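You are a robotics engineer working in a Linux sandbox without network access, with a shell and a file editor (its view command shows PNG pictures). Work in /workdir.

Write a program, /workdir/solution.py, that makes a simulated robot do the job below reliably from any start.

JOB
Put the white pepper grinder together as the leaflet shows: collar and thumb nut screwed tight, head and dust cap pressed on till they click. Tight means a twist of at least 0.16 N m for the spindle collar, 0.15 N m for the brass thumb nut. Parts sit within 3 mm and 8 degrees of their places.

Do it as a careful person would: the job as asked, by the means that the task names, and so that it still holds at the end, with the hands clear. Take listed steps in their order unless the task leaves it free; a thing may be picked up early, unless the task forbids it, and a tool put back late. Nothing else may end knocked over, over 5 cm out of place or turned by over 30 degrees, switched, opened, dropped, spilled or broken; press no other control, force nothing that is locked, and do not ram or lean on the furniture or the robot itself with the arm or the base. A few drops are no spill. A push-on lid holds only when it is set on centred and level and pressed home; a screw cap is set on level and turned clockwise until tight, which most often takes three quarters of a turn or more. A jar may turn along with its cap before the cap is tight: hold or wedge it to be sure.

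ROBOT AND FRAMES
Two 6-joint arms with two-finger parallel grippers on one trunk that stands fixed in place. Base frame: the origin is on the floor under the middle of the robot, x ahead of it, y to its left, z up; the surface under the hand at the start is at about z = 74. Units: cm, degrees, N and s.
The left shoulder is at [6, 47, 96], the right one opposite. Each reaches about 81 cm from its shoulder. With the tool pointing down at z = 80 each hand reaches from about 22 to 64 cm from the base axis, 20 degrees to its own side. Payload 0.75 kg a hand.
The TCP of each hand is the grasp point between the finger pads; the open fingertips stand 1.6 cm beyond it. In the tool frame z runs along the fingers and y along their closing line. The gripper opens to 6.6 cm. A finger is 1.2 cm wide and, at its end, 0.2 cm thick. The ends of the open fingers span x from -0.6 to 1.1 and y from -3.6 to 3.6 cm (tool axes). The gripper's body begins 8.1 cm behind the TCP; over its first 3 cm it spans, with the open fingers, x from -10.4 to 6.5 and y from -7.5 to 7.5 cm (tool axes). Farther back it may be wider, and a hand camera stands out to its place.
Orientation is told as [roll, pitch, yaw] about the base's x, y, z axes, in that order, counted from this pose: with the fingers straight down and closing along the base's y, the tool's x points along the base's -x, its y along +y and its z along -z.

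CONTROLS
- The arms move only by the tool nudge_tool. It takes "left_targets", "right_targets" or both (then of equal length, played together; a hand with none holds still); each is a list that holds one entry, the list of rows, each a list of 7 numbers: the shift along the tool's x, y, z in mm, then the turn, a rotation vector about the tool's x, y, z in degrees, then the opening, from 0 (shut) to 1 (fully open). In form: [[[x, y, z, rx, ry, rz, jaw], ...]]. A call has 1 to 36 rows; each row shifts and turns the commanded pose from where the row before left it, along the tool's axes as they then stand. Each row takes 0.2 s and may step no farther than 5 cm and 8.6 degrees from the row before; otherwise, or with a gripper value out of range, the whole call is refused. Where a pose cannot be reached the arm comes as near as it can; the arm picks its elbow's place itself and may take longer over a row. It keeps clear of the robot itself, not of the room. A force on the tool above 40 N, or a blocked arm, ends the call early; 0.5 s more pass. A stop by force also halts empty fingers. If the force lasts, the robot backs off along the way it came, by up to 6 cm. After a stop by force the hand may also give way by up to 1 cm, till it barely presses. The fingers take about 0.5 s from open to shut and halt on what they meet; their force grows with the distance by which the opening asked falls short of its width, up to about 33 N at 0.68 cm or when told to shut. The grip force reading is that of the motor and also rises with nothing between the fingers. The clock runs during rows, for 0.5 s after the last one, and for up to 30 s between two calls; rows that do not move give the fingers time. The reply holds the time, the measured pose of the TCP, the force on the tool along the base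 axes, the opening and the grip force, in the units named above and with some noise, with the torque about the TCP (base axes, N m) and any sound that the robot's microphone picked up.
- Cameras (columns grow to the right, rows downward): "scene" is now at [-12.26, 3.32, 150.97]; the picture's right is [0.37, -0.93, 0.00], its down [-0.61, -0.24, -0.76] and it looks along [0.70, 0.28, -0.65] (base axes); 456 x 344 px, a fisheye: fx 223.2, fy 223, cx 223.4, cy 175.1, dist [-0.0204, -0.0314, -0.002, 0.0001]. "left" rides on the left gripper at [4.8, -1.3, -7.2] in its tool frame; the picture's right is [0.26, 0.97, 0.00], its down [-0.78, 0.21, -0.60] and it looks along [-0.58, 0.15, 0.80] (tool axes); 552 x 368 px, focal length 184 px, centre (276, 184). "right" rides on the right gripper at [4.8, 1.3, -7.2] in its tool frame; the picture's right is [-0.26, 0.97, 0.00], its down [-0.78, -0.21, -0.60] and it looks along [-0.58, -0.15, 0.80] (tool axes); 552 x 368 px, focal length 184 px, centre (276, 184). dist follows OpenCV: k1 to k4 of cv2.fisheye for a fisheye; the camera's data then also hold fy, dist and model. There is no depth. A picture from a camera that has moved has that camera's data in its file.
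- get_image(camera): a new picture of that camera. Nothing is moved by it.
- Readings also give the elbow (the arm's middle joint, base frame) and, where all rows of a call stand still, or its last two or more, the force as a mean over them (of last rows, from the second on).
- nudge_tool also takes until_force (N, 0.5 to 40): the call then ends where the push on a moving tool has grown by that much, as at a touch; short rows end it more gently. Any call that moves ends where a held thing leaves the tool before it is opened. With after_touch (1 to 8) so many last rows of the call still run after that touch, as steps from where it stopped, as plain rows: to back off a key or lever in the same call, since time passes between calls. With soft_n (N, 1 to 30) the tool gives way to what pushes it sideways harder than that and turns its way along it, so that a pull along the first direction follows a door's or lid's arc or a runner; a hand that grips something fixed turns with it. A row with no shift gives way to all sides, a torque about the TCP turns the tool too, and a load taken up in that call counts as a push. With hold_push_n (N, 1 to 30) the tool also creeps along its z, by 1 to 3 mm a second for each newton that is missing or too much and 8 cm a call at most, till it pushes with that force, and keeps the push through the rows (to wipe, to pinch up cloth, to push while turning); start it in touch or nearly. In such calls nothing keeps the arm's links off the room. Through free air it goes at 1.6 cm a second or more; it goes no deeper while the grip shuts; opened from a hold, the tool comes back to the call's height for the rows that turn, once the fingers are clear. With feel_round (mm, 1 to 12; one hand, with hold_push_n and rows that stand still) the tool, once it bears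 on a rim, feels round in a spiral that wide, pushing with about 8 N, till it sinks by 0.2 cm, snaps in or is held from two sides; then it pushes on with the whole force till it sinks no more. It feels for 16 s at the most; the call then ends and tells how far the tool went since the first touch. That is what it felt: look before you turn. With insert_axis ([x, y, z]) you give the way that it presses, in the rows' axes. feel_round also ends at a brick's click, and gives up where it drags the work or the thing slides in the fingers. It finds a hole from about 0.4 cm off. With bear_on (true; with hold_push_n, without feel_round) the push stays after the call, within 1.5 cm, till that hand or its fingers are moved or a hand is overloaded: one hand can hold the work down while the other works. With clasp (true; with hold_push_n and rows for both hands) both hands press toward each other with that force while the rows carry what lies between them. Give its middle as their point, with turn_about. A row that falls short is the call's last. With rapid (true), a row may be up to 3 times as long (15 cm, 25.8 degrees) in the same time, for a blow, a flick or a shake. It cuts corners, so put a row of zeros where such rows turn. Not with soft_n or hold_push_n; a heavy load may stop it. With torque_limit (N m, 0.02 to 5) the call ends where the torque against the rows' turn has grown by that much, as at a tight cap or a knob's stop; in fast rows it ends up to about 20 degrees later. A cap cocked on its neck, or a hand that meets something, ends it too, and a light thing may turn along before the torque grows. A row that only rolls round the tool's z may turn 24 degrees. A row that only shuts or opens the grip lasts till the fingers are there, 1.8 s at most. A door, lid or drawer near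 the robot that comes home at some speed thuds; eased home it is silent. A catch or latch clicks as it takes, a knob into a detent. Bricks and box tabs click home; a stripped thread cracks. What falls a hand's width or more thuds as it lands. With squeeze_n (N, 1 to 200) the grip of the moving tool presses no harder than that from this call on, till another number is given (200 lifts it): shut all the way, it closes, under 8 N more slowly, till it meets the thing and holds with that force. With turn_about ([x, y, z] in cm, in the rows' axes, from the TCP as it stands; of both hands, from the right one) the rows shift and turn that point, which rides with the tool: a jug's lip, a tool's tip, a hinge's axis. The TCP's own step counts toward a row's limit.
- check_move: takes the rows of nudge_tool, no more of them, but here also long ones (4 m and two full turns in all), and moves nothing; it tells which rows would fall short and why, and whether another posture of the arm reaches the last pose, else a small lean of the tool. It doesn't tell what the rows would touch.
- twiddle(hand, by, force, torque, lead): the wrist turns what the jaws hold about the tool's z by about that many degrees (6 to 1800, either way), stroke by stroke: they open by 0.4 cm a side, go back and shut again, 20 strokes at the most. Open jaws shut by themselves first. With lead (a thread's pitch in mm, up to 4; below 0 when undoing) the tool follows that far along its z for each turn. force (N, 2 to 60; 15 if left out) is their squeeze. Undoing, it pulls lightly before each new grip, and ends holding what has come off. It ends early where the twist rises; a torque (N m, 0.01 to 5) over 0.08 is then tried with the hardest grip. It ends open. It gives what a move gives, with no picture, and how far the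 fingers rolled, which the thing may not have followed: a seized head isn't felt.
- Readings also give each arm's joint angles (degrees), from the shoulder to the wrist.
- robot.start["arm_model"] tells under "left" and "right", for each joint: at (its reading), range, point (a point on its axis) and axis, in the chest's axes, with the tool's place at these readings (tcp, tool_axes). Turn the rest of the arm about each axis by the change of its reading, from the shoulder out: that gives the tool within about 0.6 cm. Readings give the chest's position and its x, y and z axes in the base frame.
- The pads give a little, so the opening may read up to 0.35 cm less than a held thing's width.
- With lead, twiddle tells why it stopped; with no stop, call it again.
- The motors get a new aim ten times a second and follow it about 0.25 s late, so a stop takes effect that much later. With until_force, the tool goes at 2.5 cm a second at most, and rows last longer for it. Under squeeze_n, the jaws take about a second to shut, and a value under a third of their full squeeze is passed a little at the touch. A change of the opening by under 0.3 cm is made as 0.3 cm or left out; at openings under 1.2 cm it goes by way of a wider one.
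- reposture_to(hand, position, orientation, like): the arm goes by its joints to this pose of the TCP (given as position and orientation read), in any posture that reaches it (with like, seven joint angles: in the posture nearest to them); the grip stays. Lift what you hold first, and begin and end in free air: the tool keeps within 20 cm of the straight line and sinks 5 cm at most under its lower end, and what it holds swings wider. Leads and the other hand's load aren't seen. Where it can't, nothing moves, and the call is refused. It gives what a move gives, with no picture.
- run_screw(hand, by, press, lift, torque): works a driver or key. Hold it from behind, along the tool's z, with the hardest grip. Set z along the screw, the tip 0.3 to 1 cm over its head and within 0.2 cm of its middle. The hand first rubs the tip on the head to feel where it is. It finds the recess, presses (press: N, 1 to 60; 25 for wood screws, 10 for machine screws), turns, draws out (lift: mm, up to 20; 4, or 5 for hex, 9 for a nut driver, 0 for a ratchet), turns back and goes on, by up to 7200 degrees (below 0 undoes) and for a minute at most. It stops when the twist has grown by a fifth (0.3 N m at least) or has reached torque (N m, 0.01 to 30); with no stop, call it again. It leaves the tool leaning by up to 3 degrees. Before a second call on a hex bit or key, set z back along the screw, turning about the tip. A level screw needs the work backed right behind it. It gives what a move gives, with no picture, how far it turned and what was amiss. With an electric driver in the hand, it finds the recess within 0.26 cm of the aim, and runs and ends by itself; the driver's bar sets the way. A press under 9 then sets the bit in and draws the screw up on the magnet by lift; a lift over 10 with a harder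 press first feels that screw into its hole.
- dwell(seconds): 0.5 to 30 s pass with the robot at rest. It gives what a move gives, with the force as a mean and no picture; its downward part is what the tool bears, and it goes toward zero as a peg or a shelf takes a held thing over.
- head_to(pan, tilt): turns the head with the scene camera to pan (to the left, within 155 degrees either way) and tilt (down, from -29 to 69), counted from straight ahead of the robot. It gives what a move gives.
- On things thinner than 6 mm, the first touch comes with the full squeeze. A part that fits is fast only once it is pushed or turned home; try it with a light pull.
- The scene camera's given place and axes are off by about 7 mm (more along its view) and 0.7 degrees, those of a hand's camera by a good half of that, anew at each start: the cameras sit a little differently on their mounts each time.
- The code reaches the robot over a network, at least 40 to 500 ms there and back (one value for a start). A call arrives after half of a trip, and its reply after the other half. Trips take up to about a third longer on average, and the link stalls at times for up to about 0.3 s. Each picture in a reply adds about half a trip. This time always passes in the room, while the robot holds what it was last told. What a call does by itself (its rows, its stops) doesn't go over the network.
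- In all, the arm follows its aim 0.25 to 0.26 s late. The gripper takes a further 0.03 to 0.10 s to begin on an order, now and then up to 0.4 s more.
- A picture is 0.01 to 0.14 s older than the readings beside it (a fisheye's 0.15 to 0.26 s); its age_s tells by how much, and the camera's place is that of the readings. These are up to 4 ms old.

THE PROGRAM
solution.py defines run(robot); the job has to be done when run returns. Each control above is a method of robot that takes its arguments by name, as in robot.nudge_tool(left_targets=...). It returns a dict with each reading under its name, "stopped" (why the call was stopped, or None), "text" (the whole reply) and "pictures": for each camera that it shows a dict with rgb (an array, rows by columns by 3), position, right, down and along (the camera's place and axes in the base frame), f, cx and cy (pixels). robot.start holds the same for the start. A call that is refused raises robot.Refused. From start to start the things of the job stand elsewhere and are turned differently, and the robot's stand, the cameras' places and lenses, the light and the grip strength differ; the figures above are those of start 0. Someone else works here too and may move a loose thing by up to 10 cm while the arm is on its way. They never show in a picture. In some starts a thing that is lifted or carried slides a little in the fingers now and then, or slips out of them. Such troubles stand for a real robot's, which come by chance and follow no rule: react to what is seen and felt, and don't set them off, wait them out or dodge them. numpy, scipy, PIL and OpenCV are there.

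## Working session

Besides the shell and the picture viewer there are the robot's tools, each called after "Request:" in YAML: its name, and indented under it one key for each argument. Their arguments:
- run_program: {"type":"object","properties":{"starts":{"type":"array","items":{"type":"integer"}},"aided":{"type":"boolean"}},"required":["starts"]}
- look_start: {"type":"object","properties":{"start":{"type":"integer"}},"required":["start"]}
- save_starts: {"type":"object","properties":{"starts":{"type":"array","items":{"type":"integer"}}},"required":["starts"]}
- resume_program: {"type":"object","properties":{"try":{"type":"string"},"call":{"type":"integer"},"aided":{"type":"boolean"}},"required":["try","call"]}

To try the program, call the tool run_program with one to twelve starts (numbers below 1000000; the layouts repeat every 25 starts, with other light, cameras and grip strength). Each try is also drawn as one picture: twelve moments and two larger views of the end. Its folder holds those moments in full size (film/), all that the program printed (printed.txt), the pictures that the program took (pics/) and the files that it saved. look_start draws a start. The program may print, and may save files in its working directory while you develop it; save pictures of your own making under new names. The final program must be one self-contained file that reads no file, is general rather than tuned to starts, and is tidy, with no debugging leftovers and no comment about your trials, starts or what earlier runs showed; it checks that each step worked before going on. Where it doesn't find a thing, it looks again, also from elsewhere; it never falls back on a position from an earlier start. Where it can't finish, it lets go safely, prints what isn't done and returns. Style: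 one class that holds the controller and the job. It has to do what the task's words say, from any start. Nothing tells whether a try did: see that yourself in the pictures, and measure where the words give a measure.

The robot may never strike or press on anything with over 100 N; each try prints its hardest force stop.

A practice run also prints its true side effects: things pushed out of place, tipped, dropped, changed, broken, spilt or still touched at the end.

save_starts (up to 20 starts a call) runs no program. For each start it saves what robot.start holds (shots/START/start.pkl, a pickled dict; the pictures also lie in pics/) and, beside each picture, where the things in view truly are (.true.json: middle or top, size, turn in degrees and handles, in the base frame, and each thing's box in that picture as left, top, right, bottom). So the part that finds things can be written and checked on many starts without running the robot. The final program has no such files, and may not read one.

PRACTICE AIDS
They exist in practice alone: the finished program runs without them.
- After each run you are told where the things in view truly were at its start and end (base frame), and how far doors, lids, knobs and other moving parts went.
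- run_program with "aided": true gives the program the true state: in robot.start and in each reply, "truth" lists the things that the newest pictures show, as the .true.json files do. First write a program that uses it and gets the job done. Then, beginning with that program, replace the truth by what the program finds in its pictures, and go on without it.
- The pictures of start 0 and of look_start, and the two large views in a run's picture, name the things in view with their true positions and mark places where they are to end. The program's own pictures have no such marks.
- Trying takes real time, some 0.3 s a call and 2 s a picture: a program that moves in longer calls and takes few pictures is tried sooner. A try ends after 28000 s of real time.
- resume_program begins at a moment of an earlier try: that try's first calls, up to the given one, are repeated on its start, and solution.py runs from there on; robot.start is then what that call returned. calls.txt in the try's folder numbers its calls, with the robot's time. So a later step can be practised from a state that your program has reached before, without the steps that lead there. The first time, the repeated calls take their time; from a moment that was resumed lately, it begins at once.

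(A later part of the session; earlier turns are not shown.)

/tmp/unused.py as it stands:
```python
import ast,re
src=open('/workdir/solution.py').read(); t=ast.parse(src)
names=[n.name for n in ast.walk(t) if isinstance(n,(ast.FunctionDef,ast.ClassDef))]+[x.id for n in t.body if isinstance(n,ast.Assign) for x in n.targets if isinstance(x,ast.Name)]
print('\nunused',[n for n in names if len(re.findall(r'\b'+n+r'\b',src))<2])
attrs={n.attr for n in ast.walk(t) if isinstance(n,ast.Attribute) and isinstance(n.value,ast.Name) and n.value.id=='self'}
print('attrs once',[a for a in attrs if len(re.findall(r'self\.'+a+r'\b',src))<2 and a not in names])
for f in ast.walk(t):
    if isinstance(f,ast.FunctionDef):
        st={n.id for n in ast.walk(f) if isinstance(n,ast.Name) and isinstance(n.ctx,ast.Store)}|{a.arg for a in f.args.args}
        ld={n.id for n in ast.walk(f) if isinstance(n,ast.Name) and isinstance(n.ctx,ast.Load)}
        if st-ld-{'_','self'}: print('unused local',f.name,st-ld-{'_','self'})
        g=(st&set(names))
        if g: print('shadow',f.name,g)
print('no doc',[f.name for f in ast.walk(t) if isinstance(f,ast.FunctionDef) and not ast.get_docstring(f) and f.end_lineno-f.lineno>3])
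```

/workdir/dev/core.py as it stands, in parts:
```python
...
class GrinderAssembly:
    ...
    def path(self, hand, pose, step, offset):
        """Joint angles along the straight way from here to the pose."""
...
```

View /tmp/st1.png

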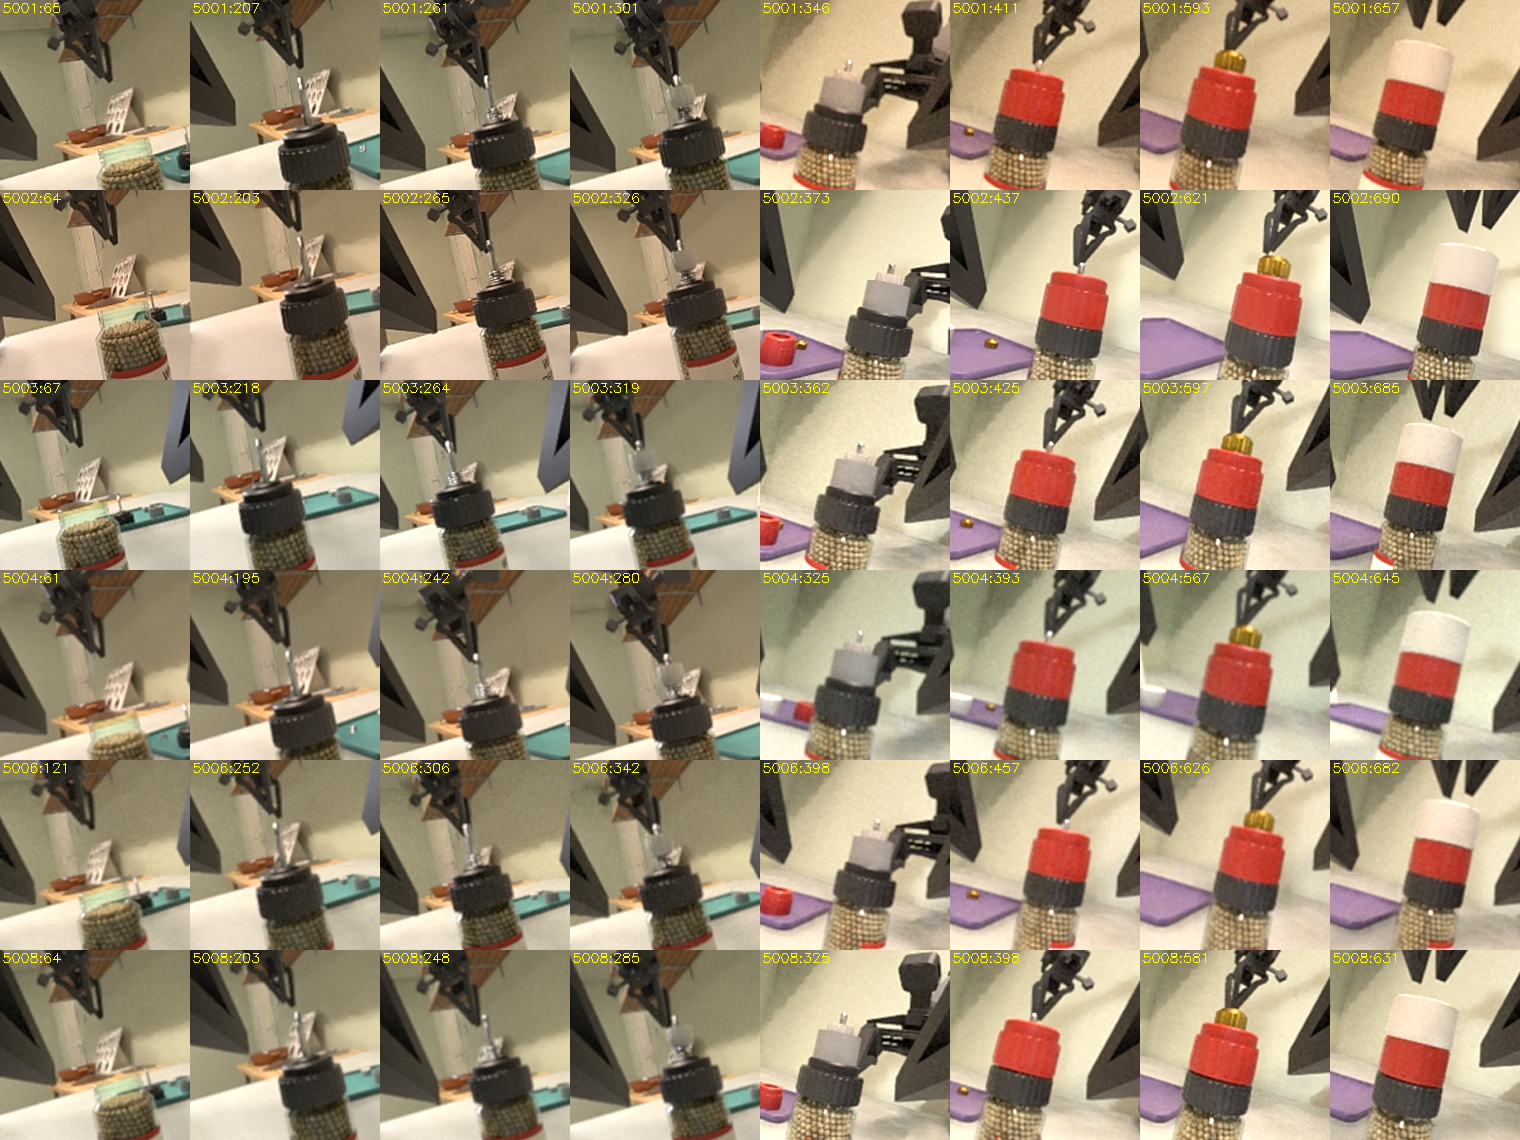

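View /tmp/st2.png

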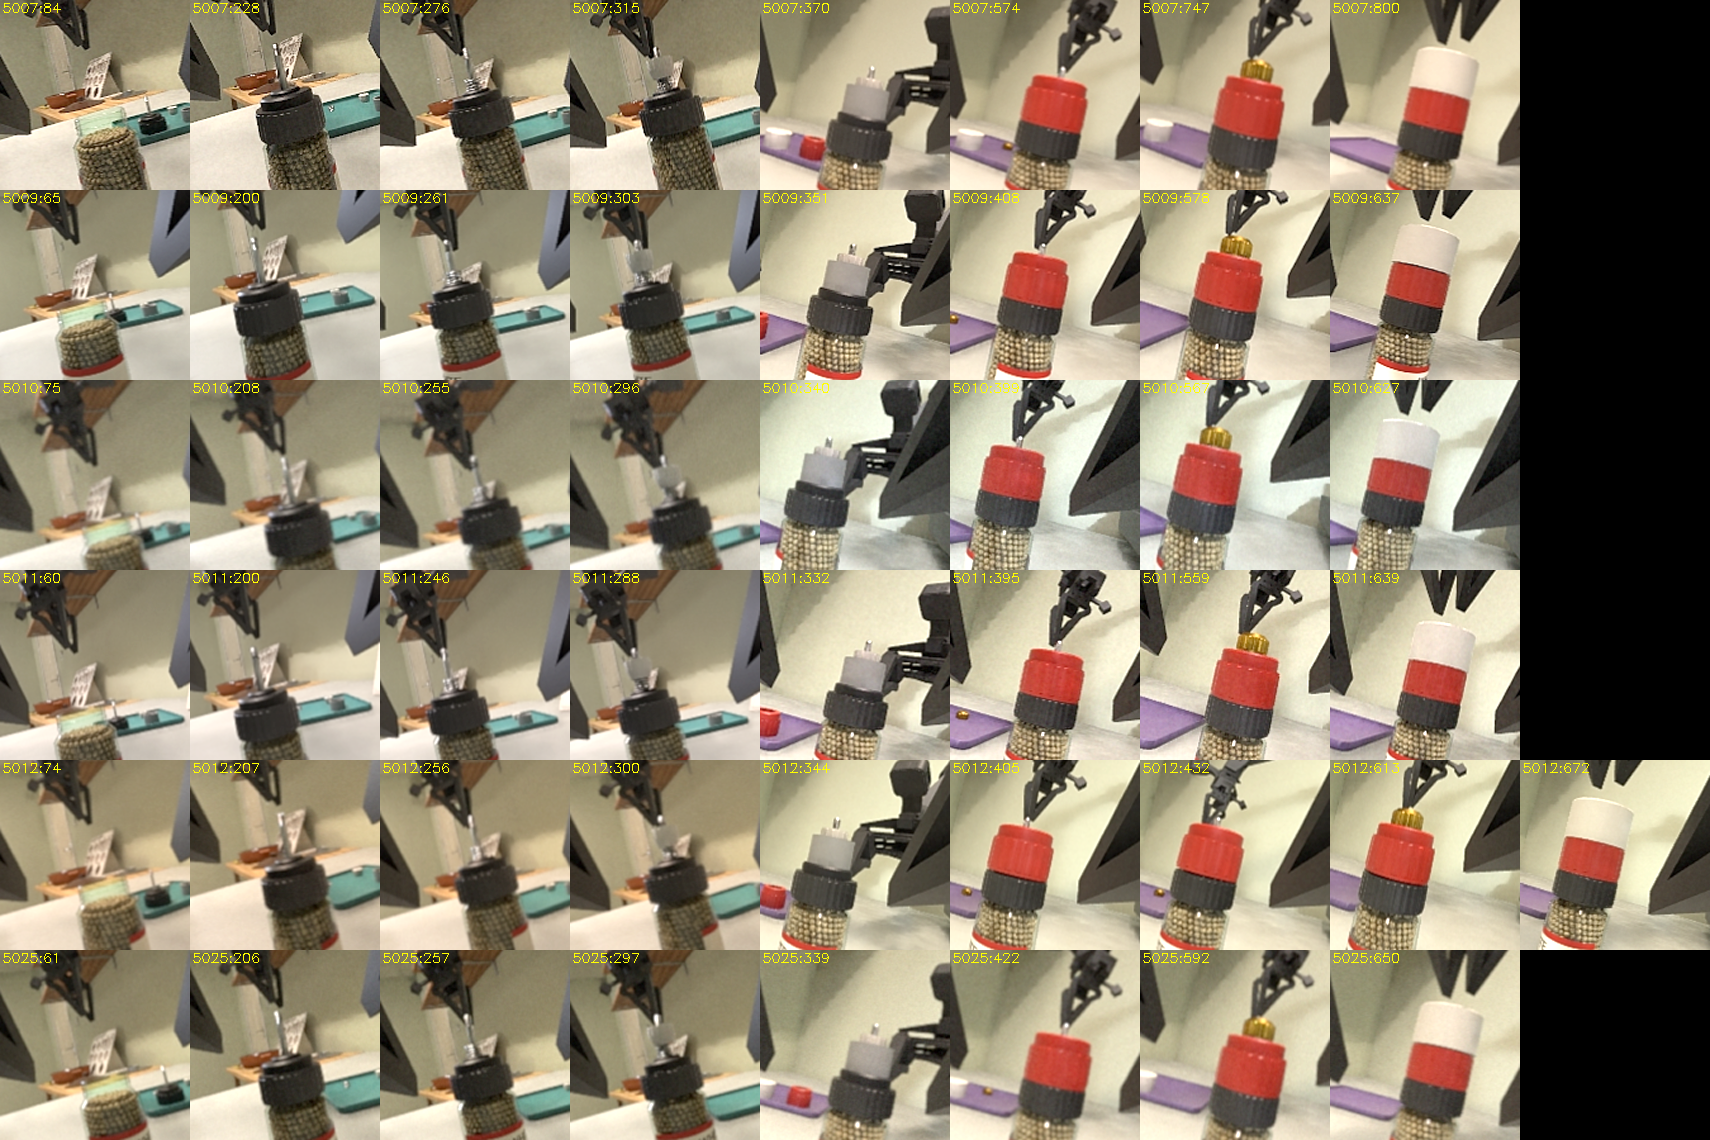

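```bash
cd /workdir; cat > dev/strip.py <<'EOF'
import sys,glob,os,numpy as np,cv2
run,lo,hi,hand,out=sys.argv[1],int(sys.argv[2]),int(sys.argv[3]),sys.argv[4],sys.argv[5]
fs=[f for f in sorted(glob.glob(run+'/pics/*.png')) if lo<=int(os.path.basename(f).split('_')[0])<=hi and hand in f and 'scene' not in f]
if len(fs)>24: fs=[fs[i] for i in np.linspace(0,len(fs)-1,24).round().astype(int)]
T=[]
for f in fs:
    t=cv2.resize(cv2.rotate(cv2.imread(f),cv2.ROTATE_180),(330,220),interpolation=cv2.INTER_AREA)
    cv2.putText(t,os.path.basename(f)[:-4],(2,14),0,0.5,(0,255,255),1); T.append(t)
T+=[np.zeros_like(T[0])]*(-len(T)%6)
cv2.imwrite(out,np.vstack([np.hstack(T[i:i+6]) for i in range(0,len(T),6)]))
EOF
python dev/strip.py runs/051_start5007 370 575 left /tmp/a.png; python dev/strip.py runs/051_start5006 15 122 _ /tmp/b.png
```

```text
(no output)
```

View /tmp/a.png

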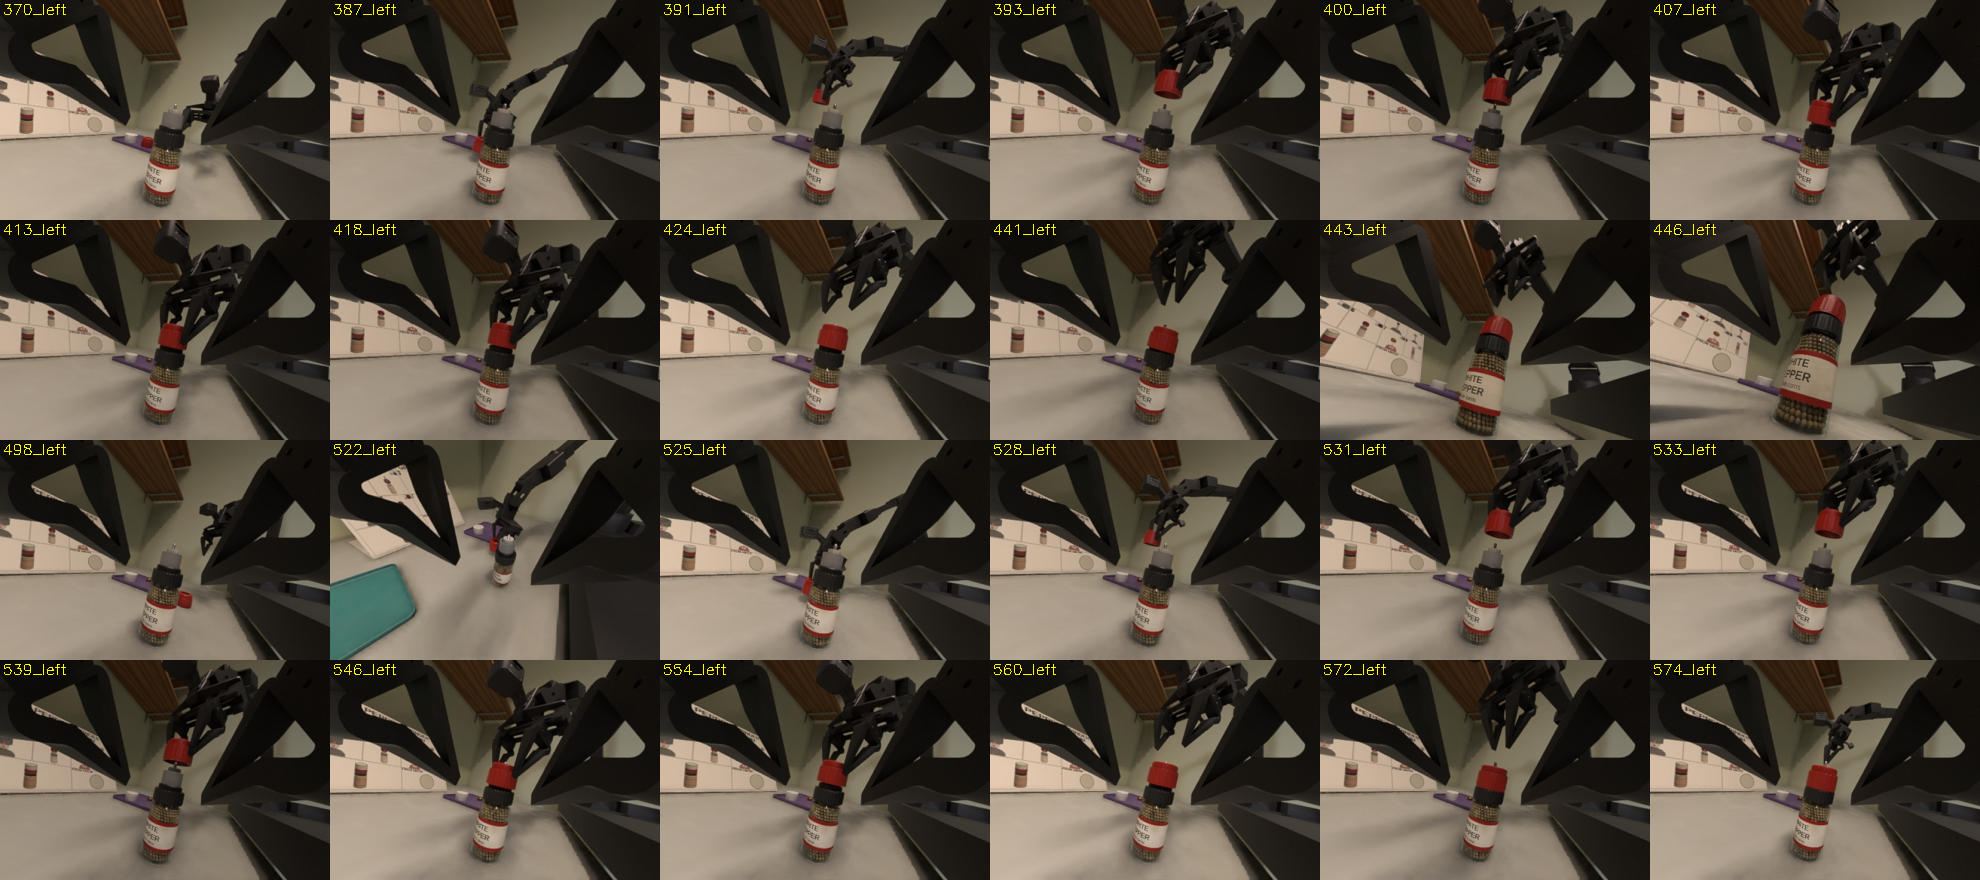

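View /tmp/b.png

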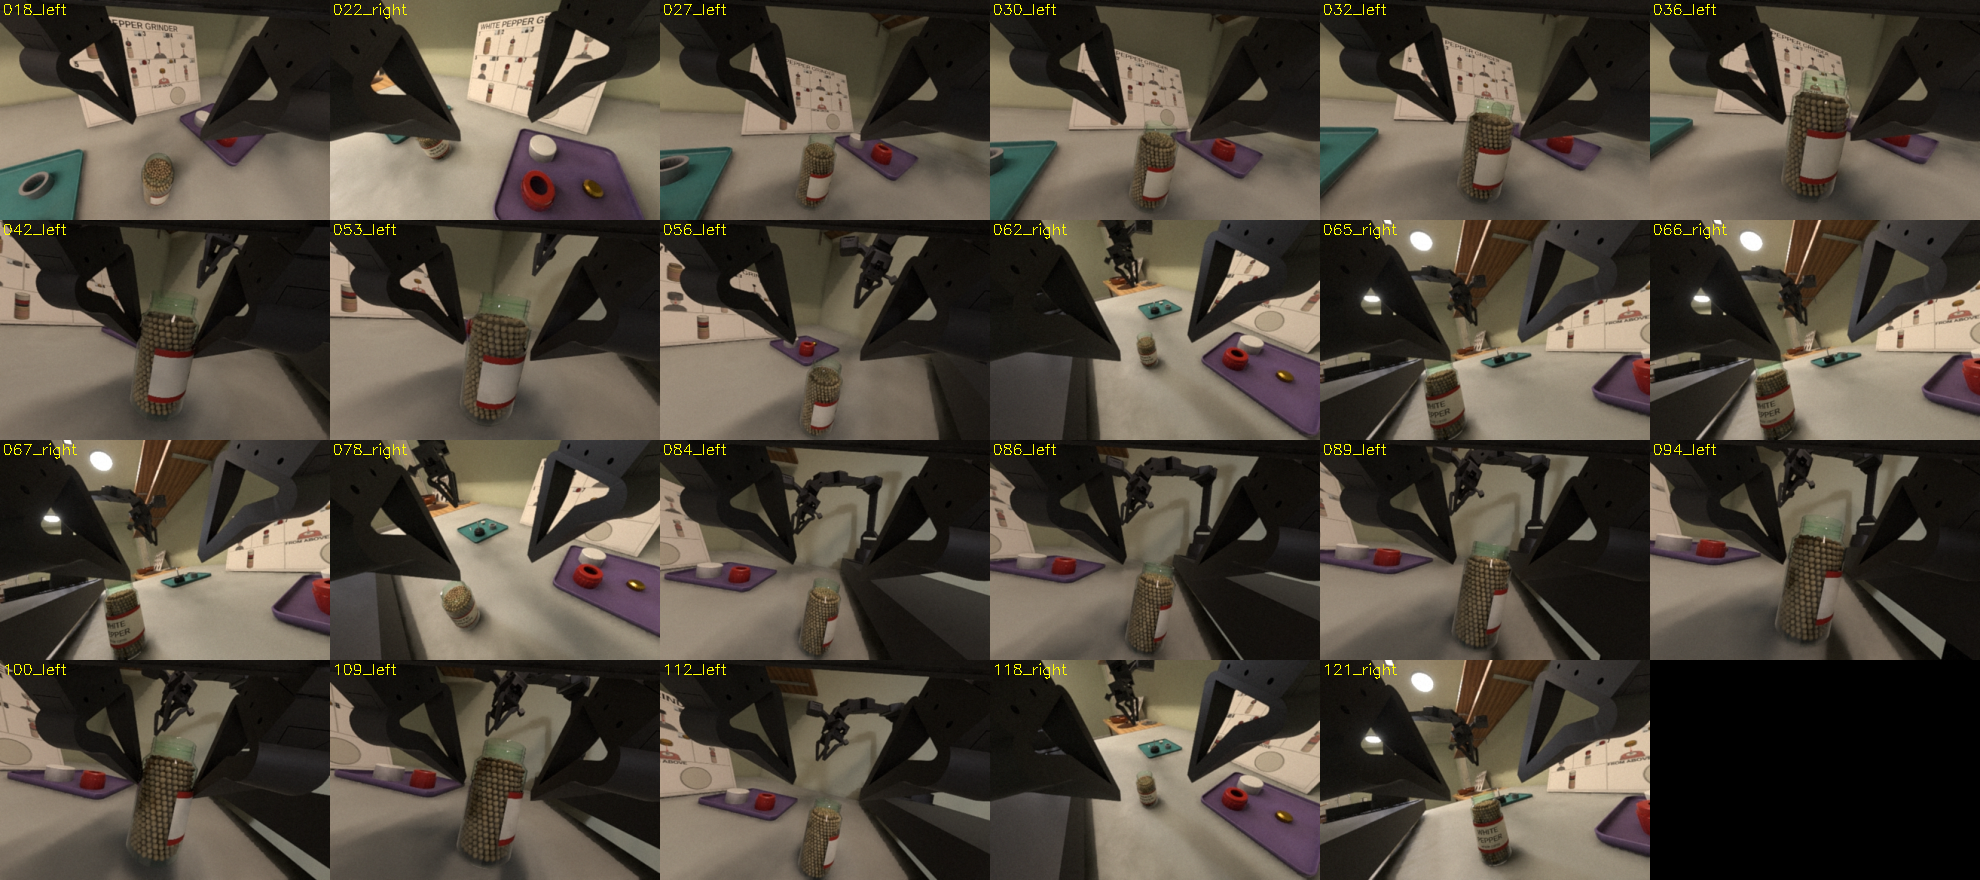

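```bash
cd /workdir; for r in runs/046_*; do grep -h "tighten nut" $r/trace.txt | tail -1 | python -c "
import sys,re
for l in sys.stdin:
    v=eval(l[l.index('['):]); print('$r',l[:l.index('[')],'last:',v[-3:])"; done
cmp solution.py /tmp/final_049.py && cmp solution.py runs/051_start5025/solution.py && echo same; python /tmp/unused.py | grep -v ^shadow; grep -n -i -E "open\(|pickle|truth|imwrite|start [0-9]|trial|debug" solution.py; grep -n "print(" solution.py; awk 'length>120' solution.py | wc -l
```

```text
runs/046_start308 c674 tighten nut idle 0.06 peak 0.28  last: [(0.31, -0.17, 2.17), (0.35, -0.19, 2.17), (0.33, -0.22, 2.2)]
runs/046_start331 c516 tighten nut idle 0.06 peak 0.31  last: [(0.31, -0.2, 2.2), (0.37, -0.22, 2.2), (0.41, -0.26, 2.2)]
runs/046_start332 c598 tighten nut idle 0.08 peak 0.27  last: [(0.33, -0.21, 2.17), (0.35, -0.17, 2.17), (0.4, -0.29, 2.17)]
runs/046_start333 c563 tighten nut idle 0.06 peak 0.33  last: [(0.33, -0.2, 2.17), (0.39, -0.29, 2.2), (0.42, -0.28, 2.2)]
runs/046_start334 c513 tighten nut idle 0.05 peak 0.31  last: [(0.3, -0.22, 2.18), (0.36, -0.25, 2.18), (0.39, -0.2, 2.18)]
runs/046_start335 c514 tighten nut idle 0.05 peak 0.29  last: [(0.23, -0.17, 2.19), (0.34, -0.22, 2.19), (0.35, -0.19, 2.19)]
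runs/046_start336 c488 tighten nut idle 0.06 peak 0.29  last: [(0.3, -0.19, 2.18), (0.34, -0.19, 2.18), (0.35, -0.23, 2.18)]
runs/046_start337 c480 tighten nut idle 0.06 peak 0.30  last: [(0.33, -0.2, 2.18), (0.38, -0.19, 2.18), (0.36, -0.21, 2.18)]
runs/046_start350 c548 tighten nut idle 0.07 peak 0.33  last: [(0.33, -0.26, 2.18), (0.39, -0.28, 2.18), (0.39, -0.31, 2.18)]
runs/046_start351 c526 tighten nut idle 0.04 peak 0.28  last: [(0.3, -0.31, 2.18), (0.32, -0.2, 2.18), (0.36, -0.24, 2.18)]
runs/046_start352 c559 tighten nut idle 0.06 peak 0.33  last: [(0.32, -0.26, 2.18), (0.39, -0.23, 2.18), (0.43, -0.25, 2.18)]
same

unused ['__init__']
attrs once []
no doc ['__init__', 'blurred', 'goal']
1833:            print(trouble)
1858:        print("Not done: " + ", ".join(missing) if missing else "The grinder is assembled.")
0
```

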